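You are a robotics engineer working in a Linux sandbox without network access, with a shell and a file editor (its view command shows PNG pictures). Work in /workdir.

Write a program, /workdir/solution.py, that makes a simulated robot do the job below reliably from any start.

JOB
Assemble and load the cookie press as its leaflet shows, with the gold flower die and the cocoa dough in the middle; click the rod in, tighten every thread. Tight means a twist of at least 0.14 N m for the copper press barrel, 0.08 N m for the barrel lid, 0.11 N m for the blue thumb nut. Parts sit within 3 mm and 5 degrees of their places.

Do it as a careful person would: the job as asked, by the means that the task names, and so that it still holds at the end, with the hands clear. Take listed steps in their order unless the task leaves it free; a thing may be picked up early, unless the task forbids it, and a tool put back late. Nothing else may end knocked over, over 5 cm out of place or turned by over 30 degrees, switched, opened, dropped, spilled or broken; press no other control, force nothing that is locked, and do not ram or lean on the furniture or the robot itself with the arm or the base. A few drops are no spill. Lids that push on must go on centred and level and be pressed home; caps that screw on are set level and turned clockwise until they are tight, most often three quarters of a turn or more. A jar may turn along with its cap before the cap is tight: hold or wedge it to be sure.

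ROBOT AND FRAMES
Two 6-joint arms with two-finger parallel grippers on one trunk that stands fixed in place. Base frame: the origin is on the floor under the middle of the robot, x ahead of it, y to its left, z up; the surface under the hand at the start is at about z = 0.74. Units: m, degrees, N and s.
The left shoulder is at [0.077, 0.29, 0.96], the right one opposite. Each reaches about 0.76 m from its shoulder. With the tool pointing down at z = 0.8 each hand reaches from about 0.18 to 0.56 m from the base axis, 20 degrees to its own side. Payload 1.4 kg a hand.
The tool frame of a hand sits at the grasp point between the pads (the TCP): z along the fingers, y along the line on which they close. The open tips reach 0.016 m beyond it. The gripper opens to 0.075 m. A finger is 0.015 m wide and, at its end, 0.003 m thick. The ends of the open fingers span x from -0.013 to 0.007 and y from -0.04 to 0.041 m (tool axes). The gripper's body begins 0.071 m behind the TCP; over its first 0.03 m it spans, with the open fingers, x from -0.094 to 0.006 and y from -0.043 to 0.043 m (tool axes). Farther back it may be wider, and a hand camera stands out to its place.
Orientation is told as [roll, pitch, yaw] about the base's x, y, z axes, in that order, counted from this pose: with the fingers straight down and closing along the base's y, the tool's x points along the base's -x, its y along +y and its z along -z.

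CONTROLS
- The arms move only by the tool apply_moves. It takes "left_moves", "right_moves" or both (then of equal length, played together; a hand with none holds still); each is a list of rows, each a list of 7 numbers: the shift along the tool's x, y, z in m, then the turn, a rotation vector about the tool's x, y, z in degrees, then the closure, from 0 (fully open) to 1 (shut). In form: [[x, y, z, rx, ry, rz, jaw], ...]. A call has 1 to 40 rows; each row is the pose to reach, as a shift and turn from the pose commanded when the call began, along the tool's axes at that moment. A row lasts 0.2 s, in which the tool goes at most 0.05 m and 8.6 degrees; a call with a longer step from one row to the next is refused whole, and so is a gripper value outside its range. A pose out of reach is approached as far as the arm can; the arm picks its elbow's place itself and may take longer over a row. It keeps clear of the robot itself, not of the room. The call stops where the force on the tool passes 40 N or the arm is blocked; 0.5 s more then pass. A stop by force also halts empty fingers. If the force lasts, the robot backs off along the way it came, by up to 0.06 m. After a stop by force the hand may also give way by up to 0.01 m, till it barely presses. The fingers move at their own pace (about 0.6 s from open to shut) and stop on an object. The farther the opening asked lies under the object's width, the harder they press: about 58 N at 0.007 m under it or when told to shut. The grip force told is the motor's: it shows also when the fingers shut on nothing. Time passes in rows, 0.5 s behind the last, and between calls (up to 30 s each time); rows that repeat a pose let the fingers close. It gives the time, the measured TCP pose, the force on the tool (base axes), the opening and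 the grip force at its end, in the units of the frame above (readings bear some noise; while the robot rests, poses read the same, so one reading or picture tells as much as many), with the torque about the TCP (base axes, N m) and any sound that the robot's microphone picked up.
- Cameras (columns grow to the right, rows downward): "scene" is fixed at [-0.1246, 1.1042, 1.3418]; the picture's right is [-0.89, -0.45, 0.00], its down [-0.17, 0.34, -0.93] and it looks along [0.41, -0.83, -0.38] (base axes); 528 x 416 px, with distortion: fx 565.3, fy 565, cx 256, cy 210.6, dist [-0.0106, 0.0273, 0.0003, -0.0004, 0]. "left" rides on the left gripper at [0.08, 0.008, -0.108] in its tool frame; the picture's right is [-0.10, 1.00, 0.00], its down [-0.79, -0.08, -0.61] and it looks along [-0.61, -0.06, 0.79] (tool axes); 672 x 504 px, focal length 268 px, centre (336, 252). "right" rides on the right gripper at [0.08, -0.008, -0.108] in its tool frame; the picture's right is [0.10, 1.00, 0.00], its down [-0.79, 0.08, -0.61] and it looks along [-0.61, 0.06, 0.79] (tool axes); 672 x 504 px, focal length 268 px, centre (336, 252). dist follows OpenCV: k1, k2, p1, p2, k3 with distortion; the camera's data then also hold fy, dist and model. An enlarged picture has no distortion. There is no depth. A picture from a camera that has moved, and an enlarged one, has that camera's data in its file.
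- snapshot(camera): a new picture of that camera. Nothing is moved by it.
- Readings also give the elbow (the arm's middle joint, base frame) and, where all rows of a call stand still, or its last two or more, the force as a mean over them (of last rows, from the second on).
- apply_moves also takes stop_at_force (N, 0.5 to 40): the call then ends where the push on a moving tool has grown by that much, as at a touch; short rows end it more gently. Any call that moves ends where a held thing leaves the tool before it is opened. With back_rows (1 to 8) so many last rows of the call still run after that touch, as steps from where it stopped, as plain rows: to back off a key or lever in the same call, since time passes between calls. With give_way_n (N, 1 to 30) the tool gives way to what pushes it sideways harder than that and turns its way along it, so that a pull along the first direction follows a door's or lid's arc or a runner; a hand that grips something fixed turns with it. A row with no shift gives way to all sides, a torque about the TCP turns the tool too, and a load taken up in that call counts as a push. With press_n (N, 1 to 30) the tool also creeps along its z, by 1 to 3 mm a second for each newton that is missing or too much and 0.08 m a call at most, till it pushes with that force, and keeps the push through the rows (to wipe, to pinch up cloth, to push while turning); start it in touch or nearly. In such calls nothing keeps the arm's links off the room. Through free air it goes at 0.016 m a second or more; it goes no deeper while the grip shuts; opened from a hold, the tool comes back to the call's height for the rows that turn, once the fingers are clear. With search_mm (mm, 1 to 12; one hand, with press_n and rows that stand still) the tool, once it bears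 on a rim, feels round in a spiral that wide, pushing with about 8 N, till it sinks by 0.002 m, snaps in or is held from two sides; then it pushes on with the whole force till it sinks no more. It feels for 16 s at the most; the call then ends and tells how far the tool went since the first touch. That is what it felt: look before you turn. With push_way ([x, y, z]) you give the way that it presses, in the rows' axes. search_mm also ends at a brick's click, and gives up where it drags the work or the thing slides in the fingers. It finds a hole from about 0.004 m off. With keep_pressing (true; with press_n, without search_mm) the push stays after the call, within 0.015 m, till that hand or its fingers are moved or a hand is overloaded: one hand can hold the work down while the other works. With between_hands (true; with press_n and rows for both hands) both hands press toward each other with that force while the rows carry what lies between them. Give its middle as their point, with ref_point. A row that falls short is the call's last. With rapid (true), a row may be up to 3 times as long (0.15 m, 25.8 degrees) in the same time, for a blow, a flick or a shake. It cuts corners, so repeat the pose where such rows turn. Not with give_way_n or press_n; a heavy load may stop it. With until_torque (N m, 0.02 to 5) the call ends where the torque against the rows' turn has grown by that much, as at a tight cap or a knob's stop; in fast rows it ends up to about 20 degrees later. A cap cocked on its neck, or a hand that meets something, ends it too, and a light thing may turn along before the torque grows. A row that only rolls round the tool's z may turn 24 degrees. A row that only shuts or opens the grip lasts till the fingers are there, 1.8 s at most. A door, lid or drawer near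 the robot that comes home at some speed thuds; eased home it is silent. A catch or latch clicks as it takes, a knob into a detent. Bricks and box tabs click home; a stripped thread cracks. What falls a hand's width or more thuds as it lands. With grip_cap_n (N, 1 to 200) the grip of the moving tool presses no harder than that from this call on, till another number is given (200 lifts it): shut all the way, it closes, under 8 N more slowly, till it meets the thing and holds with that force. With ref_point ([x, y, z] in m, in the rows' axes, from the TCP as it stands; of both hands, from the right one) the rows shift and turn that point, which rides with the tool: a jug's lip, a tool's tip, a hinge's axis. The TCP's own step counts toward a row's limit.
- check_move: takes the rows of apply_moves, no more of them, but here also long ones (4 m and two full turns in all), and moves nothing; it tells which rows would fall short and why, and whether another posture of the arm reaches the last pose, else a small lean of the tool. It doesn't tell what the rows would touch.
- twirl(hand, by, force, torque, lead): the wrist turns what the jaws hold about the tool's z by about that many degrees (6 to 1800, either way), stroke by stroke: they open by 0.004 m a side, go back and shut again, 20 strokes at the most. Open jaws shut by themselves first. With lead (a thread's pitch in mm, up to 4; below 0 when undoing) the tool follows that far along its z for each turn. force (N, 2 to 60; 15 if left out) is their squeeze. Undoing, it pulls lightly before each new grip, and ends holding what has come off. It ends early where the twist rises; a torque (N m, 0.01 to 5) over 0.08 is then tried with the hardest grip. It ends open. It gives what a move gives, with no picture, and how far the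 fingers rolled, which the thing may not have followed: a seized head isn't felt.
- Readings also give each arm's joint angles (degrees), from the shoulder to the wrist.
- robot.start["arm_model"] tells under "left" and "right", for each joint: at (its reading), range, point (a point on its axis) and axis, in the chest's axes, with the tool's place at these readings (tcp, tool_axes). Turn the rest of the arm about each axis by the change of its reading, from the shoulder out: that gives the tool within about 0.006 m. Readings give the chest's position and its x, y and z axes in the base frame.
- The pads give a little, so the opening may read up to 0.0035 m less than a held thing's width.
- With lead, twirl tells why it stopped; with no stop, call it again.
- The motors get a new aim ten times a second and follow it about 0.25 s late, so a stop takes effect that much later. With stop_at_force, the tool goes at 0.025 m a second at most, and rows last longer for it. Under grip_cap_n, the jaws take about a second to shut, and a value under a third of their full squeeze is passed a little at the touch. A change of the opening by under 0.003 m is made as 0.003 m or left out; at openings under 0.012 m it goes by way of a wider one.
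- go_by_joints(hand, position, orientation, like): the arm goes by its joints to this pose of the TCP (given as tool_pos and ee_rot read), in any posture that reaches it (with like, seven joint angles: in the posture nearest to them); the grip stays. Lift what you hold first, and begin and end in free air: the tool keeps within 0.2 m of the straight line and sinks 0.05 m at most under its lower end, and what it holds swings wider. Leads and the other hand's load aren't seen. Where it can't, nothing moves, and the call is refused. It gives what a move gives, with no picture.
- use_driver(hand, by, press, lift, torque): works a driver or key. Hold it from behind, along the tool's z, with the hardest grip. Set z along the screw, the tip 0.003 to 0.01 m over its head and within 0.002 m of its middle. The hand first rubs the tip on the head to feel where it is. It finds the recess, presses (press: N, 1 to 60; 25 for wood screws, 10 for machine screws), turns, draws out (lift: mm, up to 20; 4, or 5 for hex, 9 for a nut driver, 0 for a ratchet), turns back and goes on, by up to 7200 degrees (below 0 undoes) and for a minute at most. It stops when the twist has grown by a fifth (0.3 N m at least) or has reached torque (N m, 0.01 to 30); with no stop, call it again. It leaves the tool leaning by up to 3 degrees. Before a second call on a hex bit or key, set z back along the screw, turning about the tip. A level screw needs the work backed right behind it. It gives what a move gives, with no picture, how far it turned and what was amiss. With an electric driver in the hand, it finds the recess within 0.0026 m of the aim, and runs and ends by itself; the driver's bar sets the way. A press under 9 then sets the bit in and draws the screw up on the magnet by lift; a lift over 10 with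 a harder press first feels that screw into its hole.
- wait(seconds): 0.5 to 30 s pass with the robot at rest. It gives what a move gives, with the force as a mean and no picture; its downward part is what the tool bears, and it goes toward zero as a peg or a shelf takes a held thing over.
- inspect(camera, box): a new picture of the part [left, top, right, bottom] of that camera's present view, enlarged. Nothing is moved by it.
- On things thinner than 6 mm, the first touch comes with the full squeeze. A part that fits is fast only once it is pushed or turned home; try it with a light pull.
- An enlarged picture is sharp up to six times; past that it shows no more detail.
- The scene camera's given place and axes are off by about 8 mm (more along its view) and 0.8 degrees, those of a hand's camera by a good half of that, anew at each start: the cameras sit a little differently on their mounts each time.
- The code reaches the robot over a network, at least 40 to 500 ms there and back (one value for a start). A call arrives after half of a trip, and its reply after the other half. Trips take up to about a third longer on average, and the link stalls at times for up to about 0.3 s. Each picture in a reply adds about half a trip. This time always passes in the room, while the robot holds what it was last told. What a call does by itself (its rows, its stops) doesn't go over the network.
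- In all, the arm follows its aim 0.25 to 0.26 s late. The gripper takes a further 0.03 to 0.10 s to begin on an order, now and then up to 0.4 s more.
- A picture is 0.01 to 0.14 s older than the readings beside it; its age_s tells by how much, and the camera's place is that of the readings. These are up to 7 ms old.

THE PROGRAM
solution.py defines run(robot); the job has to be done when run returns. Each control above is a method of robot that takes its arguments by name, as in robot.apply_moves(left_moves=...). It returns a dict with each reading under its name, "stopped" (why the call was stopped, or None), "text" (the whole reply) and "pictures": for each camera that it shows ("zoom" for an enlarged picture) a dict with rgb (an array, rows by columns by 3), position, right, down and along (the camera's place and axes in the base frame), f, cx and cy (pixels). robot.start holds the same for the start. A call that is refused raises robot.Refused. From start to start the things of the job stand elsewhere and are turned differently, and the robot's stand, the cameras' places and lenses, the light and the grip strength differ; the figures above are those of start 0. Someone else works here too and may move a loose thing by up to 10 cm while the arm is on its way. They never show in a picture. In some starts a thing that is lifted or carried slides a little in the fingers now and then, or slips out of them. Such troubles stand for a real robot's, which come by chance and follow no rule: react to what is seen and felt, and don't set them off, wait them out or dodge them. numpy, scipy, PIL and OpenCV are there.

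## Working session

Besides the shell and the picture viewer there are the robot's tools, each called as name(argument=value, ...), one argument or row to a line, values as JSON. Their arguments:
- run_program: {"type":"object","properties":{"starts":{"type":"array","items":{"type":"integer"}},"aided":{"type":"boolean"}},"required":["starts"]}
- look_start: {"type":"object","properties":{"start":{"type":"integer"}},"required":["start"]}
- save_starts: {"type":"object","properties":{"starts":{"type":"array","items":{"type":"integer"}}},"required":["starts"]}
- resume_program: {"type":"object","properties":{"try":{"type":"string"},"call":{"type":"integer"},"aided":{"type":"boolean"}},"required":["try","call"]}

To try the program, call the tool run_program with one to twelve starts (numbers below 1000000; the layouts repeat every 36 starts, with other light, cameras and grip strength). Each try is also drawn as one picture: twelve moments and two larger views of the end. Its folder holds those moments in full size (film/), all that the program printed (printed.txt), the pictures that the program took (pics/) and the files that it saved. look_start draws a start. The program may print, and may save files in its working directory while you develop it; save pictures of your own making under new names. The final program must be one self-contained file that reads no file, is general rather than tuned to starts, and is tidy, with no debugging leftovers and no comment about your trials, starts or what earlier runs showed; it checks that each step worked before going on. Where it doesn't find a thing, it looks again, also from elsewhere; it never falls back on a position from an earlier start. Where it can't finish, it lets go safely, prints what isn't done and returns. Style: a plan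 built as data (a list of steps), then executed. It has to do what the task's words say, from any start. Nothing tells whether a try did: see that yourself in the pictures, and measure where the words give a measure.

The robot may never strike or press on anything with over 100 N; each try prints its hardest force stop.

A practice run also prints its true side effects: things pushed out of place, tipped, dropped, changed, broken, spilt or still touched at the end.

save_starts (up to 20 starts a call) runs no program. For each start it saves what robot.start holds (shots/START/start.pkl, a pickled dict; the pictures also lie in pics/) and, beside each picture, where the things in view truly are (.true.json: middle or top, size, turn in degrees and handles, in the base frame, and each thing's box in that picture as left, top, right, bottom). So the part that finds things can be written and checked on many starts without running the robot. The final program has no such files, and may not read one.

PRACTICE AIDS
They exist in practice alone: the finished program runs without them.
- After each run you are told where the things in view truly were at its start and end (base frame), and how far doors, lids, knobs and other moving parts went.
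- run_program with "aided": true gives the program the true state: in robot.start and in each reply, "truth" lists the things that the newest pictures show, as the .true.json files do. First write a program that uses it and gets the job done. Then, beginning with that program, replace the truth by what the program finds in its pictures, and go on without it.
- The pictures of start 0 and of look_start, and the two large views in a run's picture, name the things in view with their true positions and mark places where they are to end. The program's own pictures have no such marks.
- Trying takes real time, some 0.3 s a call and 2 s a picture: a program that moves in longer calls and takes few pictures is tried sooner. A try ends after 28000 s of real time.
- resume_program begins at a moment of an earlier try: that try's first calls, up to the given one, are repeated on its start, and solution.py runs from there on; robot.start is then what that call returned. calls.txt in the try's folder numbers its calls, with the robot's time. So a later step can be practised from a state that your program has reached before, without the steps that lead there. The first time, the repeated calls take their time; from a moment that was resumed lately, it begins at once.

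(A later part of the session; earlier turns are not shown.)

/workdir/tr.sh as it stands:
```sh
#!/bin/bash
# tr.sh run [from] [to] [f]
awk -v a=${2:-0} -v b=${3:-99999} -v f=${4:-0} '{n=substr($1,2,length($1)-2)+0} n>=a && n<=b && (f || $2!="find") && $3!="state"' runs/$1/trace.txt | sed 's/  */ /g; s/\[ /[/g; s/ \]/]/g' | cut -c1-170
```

```bash
cd /workdir
for a in "14 120 178" "20 74 135" "22 345 376"; do set -- $a; echo "--- $1"; ./tr.sh 072_start$1 $2 $3 1 | grep -v "^ \|^$" | cut -c1-135 | head -32; done
```

```text
--- 14
[124] find barrel sup 0.84 seen 411 shift [0.02 0.61 -0.32] turn [-0.12 0.01 0.11]
[124] take barrel right cost 17.3 lean 2 w 47.2 f 49.8 grip err [-1.35 -0.07 -0.17] [-0.07 0.44 -0.06]
[126] find barrel sup 0.86 seen 410 shift [0.03 -0.01 -0.04] turn [-0.01 -0. 0.03]
[131] lower from 29.7 to 14.7 reached 25.1 off [0.43 1.53] tilt 88.5 F [-0.2 -0.1 -0.7]
[134] find barrel sup 0.74 seen 522 shift [-1.85 -3.59 1.14] turn [-0.04 -0.04 0.22]
[134] find barrel sup 0.50 seen 548 shift [-1.91 -3.53 -0.59] turn [0.24 0.25 0.14]
[137] find barrel sup 0.87 seen 372 shift [0.94 -4.11 -1.89] turn [-0.32 -0.33 -0.08]
[137] find barrel sup 0.42 seen 674 shift [2.2 -5.39 -2.04] turn [0.17 0.17 0.2]
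[142] find barrel sup 0.74 seen 298 shift [1.18 1. -0.59] turn [-0.05 -0.05 -0.19]
[142] find barrel sup 0.57 seen 603 shift [1.41 0.89 0.96] turn [-0.01 -0.01 -0.01]
[148] find barrel sup 0.76 seen 299 shift [-0.35 -0.37 0.06] turn [-0.03 0.03 -0.14]
[148] take barrel left cost 12.7 lean 49 w 47.2 f 50.0 grip err [-0.2 -0.48 0.31] [0.02 -0.77 0.18]
[150] find barrel sup 0.75 seen 299 shift [0.06 -0.05 0.11] turn [-0.32 -0.37 -0.04]
[151] find foot sup 0.76 seen 312 shift [-2.22 1.94 0.2] turn [0.12 0.58 0.]
[153] find barrel sup 0.75 seen 300 shift [0.02 0. 0.01] turn [0.01 -0.21 -0.03]
[159] lower from 36.5 to 25.0 reached 33.9 off [-2.54 1.51] tilt 0.8 F [-0.6 0.3 -0.3]
[162] find foot sup 0.99 seen 103 shift [-0.7 -0.67 1.4] turn [-0.01 0.01 0.]
[163] find barrel sup 0.21 seen 381 shift [0.44 -1.88 -0.22] turn [-0.09 -0.1 0.]
[164] find barrel sup 0.22 seen 378 shift [-2.18 -1.85 -0.02] turn [-0.01 -0.42 0.]
[166] find foot sup 0.85 seen 409 shift [1.59 -0.06 -1.1] turn [-0.23 -0.63 0.]
[167] find barrel sup 0.20 seen 476 shift [0.31 1.01 -0.68] turn [-0.33 0.49 -0.]
[168] find barrel sup 0.20 seen 460 shift [-0.75 0.07 -1.48] turn [0.18 -0.2 -0.]
[170] find foot sup 0.85 seen 409 shift [-0.03 0.36 0.32] turn [0.19 -0.04 0.]
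[171] find barrel sup 0.19 seen 470 shift [-1.46 0.28 0.64] turn [-0.12 -0.37 -0.]
[172] find barrel sup 0.20 seen 467 shift [-0.46 -1.05 0.6] turn [0.55 0.14 0.]
[174] find foot sup 0.88 seen 318 shift [-0.22 -2.07 -0.36] turn [-0.35 0.07 -0.]
[175] find barrel sup 0.24 seen 427 shift [-0.13 0.71 0.85] turn [-0.06 0.17 0.]
[176] find barrel sup 0.24 seen 421 shift [-0.21 1.3 0.46] turn [-0.41 0.12 -0.]
[176] in_place barrel False [-0. 0. 30.] tilt 0.5
[176] !! insert barrel: the barrel is not in its place
[178] find foot sup 0.85 seen 409 shift [0.35 1.73 0.39] turn [0.14 -0.16 0.]
--- 20
[75] find die sup 0.86 seen 408 shift [2.1 1.35 0.94] turn [-0.02 0.02 0.]
[79] find die sup 0.85 seen 405 shift [0.2 -0.22 -0.34] turn [0.03 0.03 0.]
[83] find die sup 0.87 seen 394 shift [0.02 0.01 0.09] turn [0.05 -0.05 -0.]
[83] take die left cost 3.1 lean 0 w 46.5 f 17.1 grip err [0.17 -0. 0.11] [0.03 -0.22 -0.06]
[85] find die sup 0.85 seen 395 shift [-0.01 0. -0.01] turn [0.02 0.05 -0.]
[86] find foot sup 0.88 seen 617 shift [-0.35 -2.44 -0.92] turn [-0.07 0.09 -0.]
[89] find die sup 0.82 seen 395 shift [-0.04 0.05 0.1] turn [0.07 0.07 -0.]
[93] lower from 35.7 to 29.7 reached 32.9 off [-0.06 0.02] tilt 0.1 F [0.9 0.1 -1.]
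[96] find foot sup 0.83 seen 547 shift [0.54 1.71 0.55] turn [0.03 -0.06 -0.]
[97] find die sup 0.36 seen 347 shift [0.73 -2.09 6.56] turn [-1.13 -2.21 -0.]
[98] find die sup 0.23 seen 253 shift [-3.57 0.58 0.9] turn [0.49 -0.69 0.]
[100] find foot sup 0.79 seen 571 shift [-0.29 1.31 -0.24] turn [0.03 -0.04 -0.]
[101] find die sup 0.35 seen 318 shift [-4.04 -0.23 2.12] turn [-0.5 -0.96 -0.]
[102] find die sup 0.49 seen 362 shift [-2.18 3.21 7.31] turn [-3.09 -3.02 -0.]
[104] find foot sup 0.84 seen 510 shift [0.47 0.03 -0.] turn [0.14 -0.03 -0.]
[105] find die sup 0.44 seen 363 shift [-0.11 -3.89 -1.44] turn [-1.22 -0.24 -0.]
[106] find die sup 0.47 seen 359 shift [-0.22 -3.93 -1.38] turn [-1.31 0.16 -0.01]
[108] find foot sup 0.84 seen 503 shift [-0.34 -2.32 -0.21] turn [-0.3 -0.06 0.]
[109] find die sup 0.73 seen 393 shift [1.68 2.03 -3.84] turn [-3.22 -2.05 -0.03]
[109] in_place die False [1.31 -0.65 25.63] tilt 11.3
[109] !! insert die: the die is not in its place
[111] find foot sup 0.80 seen 548 shift [0.51 2.26 0.21] turn [0.16 -0.05 -0.]
[112] find die sup 0.29 seen 346 shift [2.93 -1.64 2.75] turn [1.05 -1.07 0.]
[113] find die sup 0.27 seen 220 shift [5.5 -6.47 2.25] turn [1.16 0.33 0.]
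[115] find foot sup 0.84 seen 547 shift [0.06 0.31 -0.3] turn [0.14 -0. -0.]
[116] find die sup 0.26 seen 243 shift [5.1 -1.66 -0.54] turn [-1.18 0.47 0.]
[117] find die sup 0.33 seen 244 shift [4.65 -1.85 -0.02] turn [-1.11 -1.55 -0.]
[119] find foot sup 0.84 seen 532 shift [-0.54 -2.78 -0.09] turn [-0.3 0.08 0.]
[120] find die sup 0.52 seen 384 shift [0.06 -0.89 9.] turn [-3.09 -2.6 -0.]
[121] find die sup 0.60 seen 402 shift [0.07 -0.91 8.17] turn [-6.12 -3.69 -0.]
[121] in_place die False [1.19 -0.74 25.13] tilt 6.9
--- 22
[345] find piston sup 0.92 seen 381 shift [0.01 0.02 -0.56] turn [0.09 0.05 -0.]
[351] find piston sup 0.88 seen 339 shift [-0.18 0.6 0.76] turn [-0.06 0.13 -0.]
[351] take piston left cost 2.0 lean 0 w 16.9 f 27.0 grip err [1.43 -0.12 0.42] [-0.3 0.19 0.27]
[353] find piston sup 0.87 seen 339 shift [-0.01 -0.02 0.01] turn [-0.08 0.01 0.]
[354] find foot sup 0.90 seen 871 shift [0.81 0.12 -0.08] turn [-0.1 0.11 0.]
[356] find piston sup 0.91 seen 339 shift [-0.01 0.01 0.] turn [0.01 0.04 0.]
[366] lower from 141.1 to 120.1 reached 119.2 off [-0.31 -0.35] tilt 0.1 F [0.9 -0.3 0.]
[369] find foot sup 0.91 seen 798 shift [-0.35 -0.09 1.27] turn [0. 0.02 0.]
[370] find piston sup 0.94 seen 292 shift [-0.38 -0.62 -0.11] turn [0.06 0.22 -0.]
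[370] in_place piston True [-0.23 -0.69 108.12] tilt 0.1
[370] == step 9 insert rod
[372] find rod sup 0.24 seen 152 shift [-11.73 2.1 0.03] turn [-0.02 -0.05 -0.01]
[373] find rod sup 0.27 seen 143 shift [-12.47 8.06 0.06] turn [-0.05 -0.02 0.03]
[373] !! insert rod: the rod is not where it was
```

```bash
cd /workdir && ls && wc -l src/*.py && cat src/job.py
```

```text
cal
camfit.py
dims.py
dims2.py
dims3.py
dry.out
dry.py
dry_a.out
dry_b.out
dv.py
errm.py
exp
fing.py
fing2.py
fm.py
lay.py
lg.py
lg2.py
mem.py
mk.py
mont.py
pics
runs
shots
solution.py
sq.py
src
src_067
src_old
start0
sub.py
sv.py
t1.py
t10.py
t11.py
t12.py
t13.py
t14.py
t15.py
t16.py
t17.py
t18.py
t19.py
t2.py
t20.py
t21.py
t22.py
t23.py
t24.py
t25.py
t26.py
t27.py
t28.py
t29.py
t3.py
t30.py
t31.py
t32.py
t33.py
t34.py
t35.py
t36.py
t4.py
t40.py
t41.py
t42.py
t43.py
t44.py
t45.py
t46.py
t47.py
t48.py
t49.py
t5.py
t6.py
t7.py
t8.py
t9.py
tr.sh
tries.py
v
   297 src/arm.py
   270 src/edges.py
   159 src/eyes.py
   164 src/geom.py
   196 src/hands.py
   409 src/job.py
    94 src/parts.py
   188 src/planner.py
    32 src/shapes.py
   100 src/sight.py
   208 src/world.py
  2117 total


PLAN = [
    ("survey", "table"),
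    ("stand", "foot"),
    ("insert", "die"),
    ("insert", "barrel"),
    ("screw", "barrel"),
    ("insert", "honey"),
    ("insert", "cocoa"),
    ("insert", "honey"),
    ("insert", "piston"),
    ("insert", "rod"),
    ("click", "rod"),
    ("insert", "lid"),
    ("screw", "lid"),
    ("insert", "handle"),
    ("insert", "nut"),
    ("screw", "nut"),
    ("leave", "press"),
]
ATTEMPTS = 6
DOUGH_BED, DOUGH_STEP = 0.02, 0.0294
PALM_POINT = np.array([-0.026, 0, -0.064])
ROD_LENGTH, TAP_STROKE, TAP_STEP = 0.094, 0.09, 0.0005
SECOND_TRIES = np.array([(0.3, 0), (1.2, 0), (-0.7, 0), (2, 0), (0.6, 0.8), (0.6, -0.8), (-1.5, 0)]) * 0.0013


class Job:
    """The steps of the plan. Each can be begun again after trouble."""

    def __init__(self, robot):
        self.world = World(robot)
        self.eyes, self.planner, self.hands = Eyes(self.world), Planner(self.world), Hands(self.world)
        self.worker, self.foot, self.part, self.levels = None, None, None, {}

    def do(self, action, name):
        trouble = self.part = None
        for _ in range(ATTEMPTS):
            try:
                if trouble:
                    self.recover(trouble)
                return getattr(self, action)(name)
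            except (Trouble, self.world.robot.Refused) as error:
                print(f"{action} {name}: {error}")
                trouble = error
        raise trouble

    def loose(self, name):
        """The part of that name that is still to be put into the press."""
        self.part = self.part or next(thing for thing in self.world.things if thing.name == name and thing not in self.world.pressed)
        return self.part

    def survey(self, _):
        pictures = []
        for arm in self.world.arms:
            if arm.mount is arm.told_mount and not arm.find_mount(arm.adopt(self.world.robot.start["pictures"][arm.side])):
                arm.find_mount(arm.picture())
        for arm in self.world.arms[::-1]:
            pictures += self.eyes.look_round(arm, SURVEY[arm.side])
        missing = self.eyes.take_stock(pictures)
        if missing:
            for arm in self.world.arms[::-1]:
                pictures += self.eyes.look_round(arm, np.array(SURVEY[arm.side]) + [10, -3, 6, -6, 0, -20])
            missing = self.eyes.take_stock(pictures)
        if missing:
            raise Trouble("not found: " + ", ".join(missing))

    def carrier(self, thing):
        return next((arm for arm in self.world.arms if arm.held is thing), None)

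    def put_aside(self, thing, move):
        if not np.isfinite(move.cost):
            raise Trouble(f"neither hand can get at the {thing.name}")
        self.hands.take(thing, move)
        self.hands.set_down(move.arm, move.end)

    def stand(self, name):
        """Put the foot where one hand can work from above and the other reach in from the side."""
        world, planner = self.world, self.planner
        self.foot, world.pressed = world.named(name), []
        self.worker, in_the_way = planner.choose_site()
        for thing in in_the_way:
            anywhere = [(np.zeros(len(PARTS[thing.name].grasps)), PARTS[thing.name].grasps)] * 2
            self.put_aside(thing, planner.detour(thing, self.worker, anywhere))
        if np.linalg.norm((self.foot.T[:3, 3] - planner.site)[:2]) > 0.012:
            ends = planner.each_arm(planner.handling, self.foot, pose(planner.site))
            move = planner.best_move(self.foot, planner.each_arm(planner.handling, self.foot, self.foot.T), ends)
            if not np.isfinite(move.cost):
                self.put_aside(self.foot, planner.detour(self.foot, self.worker, ends))
                move = planner.best_move(self.foot, planner.each_arm(planner.handling, self.foot, self.foot.T), ends)
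            self.put_aside(self.foot, move)
        world.pressed = [self.foot]

    def entries(self, thing):
        """Poses in which a part can go into the press; the handle has to fit the square, and leave the rod free to be held."""
        entry = pose(apply(self.foot.T, PARTS[thing.name].entry * UP))
        if thing.name != "handle":
            return entry @ TURNS
        ends = spun(entry, azimuth(self.world.named("rod").T[:3, 0]) + np.arange(0, 360, 90))
        costs = []
        for end in ends[:2]:
            self.world.things.append(Thing("handle", shifted(end, (PARTS["handle"].rest - PARTS["handle"].entry) * UP)))
            costs.append(self.planner.hold(self.worker, self.foot.T[:3, 3], self.world.pressed + [thing])[0])
            self.world.things.pop()
        return ends[np.tile(np.array(costs) <= min(costs) + 2, 2)]

    def fetch(self, thing):
        """Take a part in a grasp in which it can go into the press, by way of a free spot if that is easier."""
        planner = self.planner
        ends = planner.each_arm(planner.fitting, thing, self.entries(thing))
        for last in (False, True):
            move = planner.best_move(thing, planner.each_arm(planner.handling, thing, thing.T), ends)
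            aside = Move(np.inf) if last or move.cost < 7 or thing.name == "rod" else planner.detour(thing, self.worker, ends)
            if np.isfinite(move.cost) and move.cost <= aside.cost:
                return self.hands.take(thing, move)
            self.put_aside(thing, aside)

    def line_up(self, arm, thing):
        """Look at the press past the held part. Gives the part's poses at its entry and where it is let go."""
        world, hands, part = self.world, self.hands, PARTS[thing.name]
        ends = self.entries(thing)
        over = max(world.top() - ends[0, 2, 3], 0) + 0.008
        tools = ends @ inv(thing.grip)
        costs = self.planner.awkwardness(arm, tools, over, arm.width, [thing] + world.pressed)
        views = np.array([[shifted(tool, over * UP + part.view[0] * np.cross(tool[:3, 1], UP) + side * part.view[1] * tool[:3, 1])
                           for side in (1, -1)] for tool in tools])
        costs = costs[:, None] + 0.3 * self.planner.awkwardness(arm, views, 0, arm.width, [thing] + world.pressed)
        if not np.isfinite(costs.min()):
            raise Trouble(f"the {thing.name} cannot be put in as it is held")
        best = np.unravel_index(costs.argmin(), costs.shape)
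        hands.approach(arm, views[best], 0)
        hands.feel(arm)
        hands.spot(arm, self.foot, least=0.3)
        axes, target = ends[best[0], :3, :3], self.foot
        if thing.name in ("rod", "lid", "handle", "nut"):
            target = world.named("piston" if thing.name == "rod" else "rod")
            hands.spot(arm, target, np.array([0.0015, 0.0015, 0.001, 0.015, 0.015, 0.3]), 0.25)
        if thing.name == "handle":
            self.read_square(arm, target)
            axes = rot(UP * wrap(angle_about(UP, axes[:, 0], target.T[:3, 0]), math.pi / 2)) @ axes
        level = apply(inv(target.T), self.foot.T[:3, 3])[2]
        entry = pose(apply(target.T, (level + max(part.entry, 0.21 * (thing.name == "lid"))) * UP), axes)
        entry[2, 3] = self.foot.T[2, 3] + part.entry
        base = self.foot if thing.name == "lid" else target
        end = pose([*apply(base.T, (part.release[0] + (base is target) * level) * UP)[:2], self.foot.T[2, 3] + part.release[0]], axes)
        arm.slide(shifted(entry, over * UP) @ inv(thing.grip), speed=0.012)
        return entry, end

    def read_square(self, arm, rod):
        """Measure how the square on the rod is turned."""
        square, body = Thing("square", rod.T, [SQUARE]), rod.body
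        rod.body = [solid for solid in body if solid[0] is not SQUARE]
        picture = self.hands.close_up(arm, square, 0.012)
        fits = [self.world.find(picture, square, [0.0003] * 3 + [0.002, 0.002, 0.2], guess=T, count=1) for T in spun(rod.T, range(0, 90, 15))]
        rod.body = body
        fit = max(filter(None, fits), key=lambda fit: fit.support, default=None)
        if fit:
            rod.T = pose(rod.T[:3, 3], fit.T[:3, :3])

    def insert(self, name):
        """Put a part into the press."""
        world, hands, part = self.world, self.hands, PARTS[name]
        thing = self.loose(name)
        if thing in world.pressed:
            return
        if not self.carrier(thing):
            self.fetch(thing)
        arm = self.carrier(thing)
        for shift in SECOND_TRIES:
            entry, end = self.line_up(arm, thing)
            shift = shift[0] * np.cross(arm.tool[:3, 1], UP) + shift[1] * arm.tool[:3, 1]
            hands.bring(arm, shifted(entry, shift + 0.003 * UP))
            hands.feel(arm)
            hands.bring(arm, shifted(entry, shift), 0.0006)
            reached = hands.lower(arm, shifted(entry, shift), shifted(end, shift), 0.002 if part.entry > 0.21 or name == "rod" else 0.003)
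            if reached - self.foot.T[2, 3] < part.release[1] or name in THREADS and self.caught(arm):
                break
            hands.rise(arm, world.top() + 0.008 - reached)
        else:
            raise Trouble(f"the {name} does not go in")
        hands.let_go(arm, 0.03 if name == "piston" else min(part.opening + 0.006, 0.075))
        thing.T = pose([*end[:2, 3], self.foot.T[2, 3] + self.rest_height(thing)], end[:3, :3])
        lowest = apply(arm.tool, [0, 0, 0.016])[2]
        hands.rise(arm, max(world.top(), thing.corners()[:, 2].max()) + 0.012 - lowest)
        if not self.in_place(thing, arm):
            raise Lost(thing, "in its place")

    def caught(self, arm):
        """Try with a light lift whether the held part's thread has taken, so that the press comes along; if so, set it back."""
        world, hands, foot = self.world, self.hands, self.foot
        hands.spot(arm, foot, least=0.3)
        low, before = world.pose_of(arm.held), arm.tool
        hands.rise(arm, 0.012)
        picture = hands.close_up(arm, foot, 0.015)
        fits = [world.find(picture, foot, NEARBY * [0.6, 0.6, 0.6, 3, 3, 1], guess=T, count=1) for T in (foot.T, arm.tool @ inv(before) @ foot.T)]
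        left, lifted = [fit.merit if fit else 0 for fit in fits]
        if lifted < max(left, 0.3):
            return False
        hands.lower(arm, world.pose_of(arm.held), shifted(low, -0.005 * UP), 0.003)
        return True

    def rest_height(self, thing):
        return PARTS[thing.name].rest or DOUGH_BED + DOUGH_STEP * sum(PARTS[other.name].force is None for other in self.world.pressed)

    def peer(self, aside, turn):
        """Bring the working hand's camera over the press, at a distance from its axis."""
        arm, axis = self.worker, self.foot.T[:3, 3] * [1, 1, 0]
        yaws = azimuth(axis - arm.base) + turn + np.arange(-30, 31, 15)
        tools = np.array([pose(axis + (0.08 - aside) * heading(yaw) + (self.world.top() + 0.035) * UP, hand_axes(yaw, -lean))
                          for yaw in yaws for lean in (0, 15, 30)])
        costs = self.planner.awkwardness(arm, tools, 0, 0.075)
        if np.isfinite(costs.min()):
            self.hands.approach(arm, tools[costs.argmin()], 0, 0.075)
        return arm

    def in_place(self, thing, arm=None):
        """Look, if need be from several sides, whether a part lies where it should in the press; if so it belongs to it from now on."""
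        world, brittle, before = self.world, PARTS[thing.name].force is None, thing.T
        world.pressed.append(thing)
        height = self.rest_height(thing) - DOUGH_STEP * brittle
        thing.T = upright(before, apply(self.foot.T, height * UP))
        views = [(0.012, 0), (0.012, 60), (0.012, -60)] if brittle else [(0.07, 0), (0.07, 70), (0.05, -70)]
        for view in ([None] if arm and not brittle else []) + views:
            eye = self.peer(*view) if view else arm
            try:
                self.hands.spot(eye, self.foot, least=0.3)
                self.hands.spot(eye, thing, PERCHED, 0.35)
            except Lost:
                continue
            at = inv(self.foot.T) @ thing.T
            if abs(at[2, 3] - height) < (0.008 if brittle else 0.0045) and np.linalg.norm(at[:2, 3]) < 0.004 and tilt(at) < (9 if brittle else 4.5):
                return True
        world.pressed.remove(thing)
        return False

    def click(self, name):
        """Tap the rod home with the palm, from a little nearer each time; a lasting push would crush the dough."""
        world, hands, arm = self.world, self.hands, self.worker
        rod = world.named(name)
        if not world.heard("snap"):
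            tools = pose(apply(rod.T, ROD_LENGTH * UP)) @ TURNS @ pose(axes=FINGERS_DOWN) @ pose(-PALM_POINT)
            costs = self.planner.awkwardness(arm, tools, TAP_STROKE, 0.05, world.pressed)
            if not np.isfinite(costs.min()):
                raise Trouble("the hand cannot get over the rod")
            hands.approach(arm, tools[costs.argmin()], TAP_STROKE, 0.05)
            hands.spot(arm, self.foot, least=0.3)
            hands.spot(arm, rod, PERCHED, 0.3)
            touch = pose([*apply(rod.T, ROD_LENGTH * UP)[:2], self.foot.T[2, 3] + PARTS[name].rest + ROD_LENGTH], tools[costs.argmin(), :3, :3])
            arm.slide(shifted(touch, 0.78 * TAP_STROKE * UP) @ pose(-PALM_POINT), within=0.0015, point=PALM_POINT, rise=1)
            arm.relax()
            for _ in range(50):
                arm.flick(TAP_STROKE, TAP_STEP)
                if arm.stopped or world.heard("snap") or world.heard("crash"):
                    break
            hands.rise(arm, (touch[2, 3] + TAP_STROKE) - apply(arm.tool, PALM_POINT)[2])
        if not world.heard("snap"):
            raise Trouble("the rod did not click")
        rod.T = shifted(rod.T, -0.002 * UP)

    def hold_rod(self):
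        """Take hold of the rod under the handle with the other hand, so that it cannot turn with the nut."""
        world, hands, rod = self.world, self.hands, self.world.named("rod")
        holder = world.other(self.worker)
        cost, tool = self.planner.hold(self.worker, self.foot.T[:3, 3], [self.foot, rod, world.named("piston")])
        if not np.isfinite(cost):
            raise Trouble("the other hand cannot reach the rod")
        hands.approach(holder, tool @ pose([0, 0, -0.06]), 0, PARTS["rod"].opening)
        for back, spread in ((0.025, 1.3 * ON_TABLE), (0, NEARBY)):
            hands.spot(holder, self.foot, spread, 0.3)
            goal = pose(apply(self.foot.T, 0.16 * UP), tool[:3, :3]) @ pose([0, 0, -0.006 - back])
            holder.slide(goal, within=0.001 + back / 10, point=PAD)
        holder.anchored = True
        hands.shut(holder, rod, FULL_GRIP)
        return holder.q

    def release_rod(self):
        holder = self.world.other(self.worker)
        if holder.anchored:
            holder.set_jaw(PARTS["rod"].opening)
            holder.slide(holder.tool @ pose([0, 0, -0.06]))
            holder.anchored = False

    def screw(self, name):
        """Run a part down its thread stroke by stroke and tighten it, pushing so that the foot cannot turn along."""
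        world, hands, arm = self.world, self.hands, self.worker
        thing, part, thread = world.named(name), PARTS[name], THREADS[name]
        other = self.hold_rod() if name == "nut" else None
        yaws = self.planner.sweep(arm, thing, thing.T[:3, 3], other)
        if len(yaws) < 8:
            raise Trouble(f"there is no room to turn the {name}")
        grasps = spun(np.eye(4), yaws) @ thread.grasp
        tools = pose(thing.T[:3, 3] + 0.026 * UP) @ grasps
        best = self.planner.awkwardness(arm, tools, 0, part.opening, world.pressed).argmin()
        above, grasp = tools[best], grasps[best]
        hands.approach(arm, above, 0, part.opening)
        self.levels.setdefault(name, self.level(arm, thing))
        arm.slide(pose(thing.T[:3, 3]) @ grasp)
        sweep, stiff, tight = yaws[0] - yaws[-1], False, False
        while not tight:
            left = 360 * thread.turns - 40 - thing.screwed
            if left < -400:
                raise Trouble(f"the {name} does not get tight")
            if left > 20 and not stiff:
                stroke = min(left, sweep)
                grip = hands.turn_to(arm, thing, yaws[0] - (sweep - stroke) / 2)
                angles = np.linspace(0, stroke, int(stroke / (45 if thread.push else 110)) + 2)[1:]
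                stiff = hands.twist(arm, thing, grip, angles, thread.push, 0.6 * thread.twist) is not None
            else:
                stroke = min(70, sweep)
                grip = hands.turn_to(arm, thing, yaws[0] - (sweep - stroke) / 2)
                twist = hands.twist(arm, thing, grip, np.arange(5, stroke + 1, 5), 1.3 * thread.push, thread.twist)
                stiff, tight = False, twist is not None and twist > thread.twist
            arm.set_jaw(part.opening)
        hands.rise(arm, above[2, 3] - arm.tool[2, 3])
        arm.slide(above, speed=0.02)
        self.release_rod()
        if self.levels[name] - self.level(arm, thing) < part.rest - thread.seat - 0.0025:
            raise Trouble(f"the {name} is not screwed home")
        thing.T = self.foot.T @ pose(thread.seat * UP)
        if name != "nut":
            self.foot.body.append((thing.body[0][0], pose(thread.seat * UP)))
            world.things.remove(thing)
            world.pressed.remove(thing)

    def level(self, arm, thing):
        """Measure how high a part sits on the press."""
        self.hands.spot(arm, self.foot, least=0.3)
        self.hands.spot(arm, thing, PERCHED, 0.3)
        return (inv(self.foot.T) @ thing.T)[2, 3]

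    def leave(self, _):
        for arm in self.world.arms:
            self.world.park(arm)

    def recover(self, trouble):
        """Get the hands clear, put down what cannot be used as it is held, and look for what is lost."""
        world, hands = self.world, self.hands
        lost = trouble.thing if isinstance(trouble, Lost) else None
        for arm in sorted(world.arms, key=lambda arm: arm.anchored):
            if arm.anchored:
                self.release_rod()
                continue
            if arm.held and not hands.holds(arm):
                lost = arm.held
                hands.let_go(arm, PARTS[lost.name].opening)
            elif not arm.held and arm.jaw > 0.99:
                arm.set_jaw(min(arm.width + 0.016, 0.075))
            low = min(apply(arm.tool, [0, 0, 0.016])[2], arm.held.corners(world.pose_of(arm.held))[:, 2].min() if arm.held else 9)
            near = world.pressed and np.linalg.norm((arm.tool - self.foot.T)[:2, 3]) < 0.07
            if low < (world.top() + 0.008 if near else TABLE + 0.05):
                hands.rise(arm, (world.top() + 0.012 if near else TABLE + 0.055) - low)
        for arm in world.arms:
            if arm.held is lost is not None:
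                self.release_unseen(arm)
            elif arm.held and not lost and arm.held.name != "rod":
                self.put_back(arm)
        if lost:
            self.find_again(lost)

    def release_unseen(self, arm):
        """Open the fingers on a brittle part that no longer shows between them, low over a free spot in case it is still there."""
        thing, last = arm.held, self.world.pose_of(arm.held)
        try:
            self.put_back(arm)
        except Lost:
            thing.T = last
        if arm.held:
            self.hands.let_go(arm, PARTS[thing.name].opening)

    def put_back(self, arm):
        thing = arm.held
        lies = np.array([T @ turn for T in self.planner.lies(thing, self.worker) for turn in TURNS])
        costs = self.planner.awkwardness(arm, lies @ inv(thing.grip), PARTS[thing.name].rise, opening_for(thing)) if len(lies) else [np.inf]
        if np.isfinite(min(costs)):
            self.hands.set_down(arm, lies[np.argmin(costs)])

    def find_again(self, thing):
        world = self.world
        if thing in world.pressed:
            self.eyes.look_for(self.foot)
        elif thing is self.part and world.on_press(thing.middle(), 0.07) and self.in_place(thing):
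            return
        elif thing.name == "rod":
            holder = world.named("rod holder")
            if self.eyes.look_for(holder):
                thing.T = shifted(holder.T, 0.008 * UP)
        elif not self.eyes.look_for(thing) and not world.on_press(thing.middle()):
            raise Lost(thing, "to be seen anywhere")

    def give_up(self):
        """Leave nothing in the hands, and the hands clear."""
        for step in (lambda: self.recover(Trouble()), lambda: self.leave(None)):
            try:
                step()
            except (Trouble, self.world.robot.Refused) as error:
                print(f"while letting go: {error}")


def run(robot):
    job = Job(robot)
    for count, (action, name) in enumerate(PLAN):
        try:
            job.do(action, name)
        except (Trouble, robot.Refused):
            job.give_up()
            print("Not done: " + ", ".join(" ".join(step) for step in PLAN[count:]))
            return
    print("The cookie press is assembled and loaded.")
```

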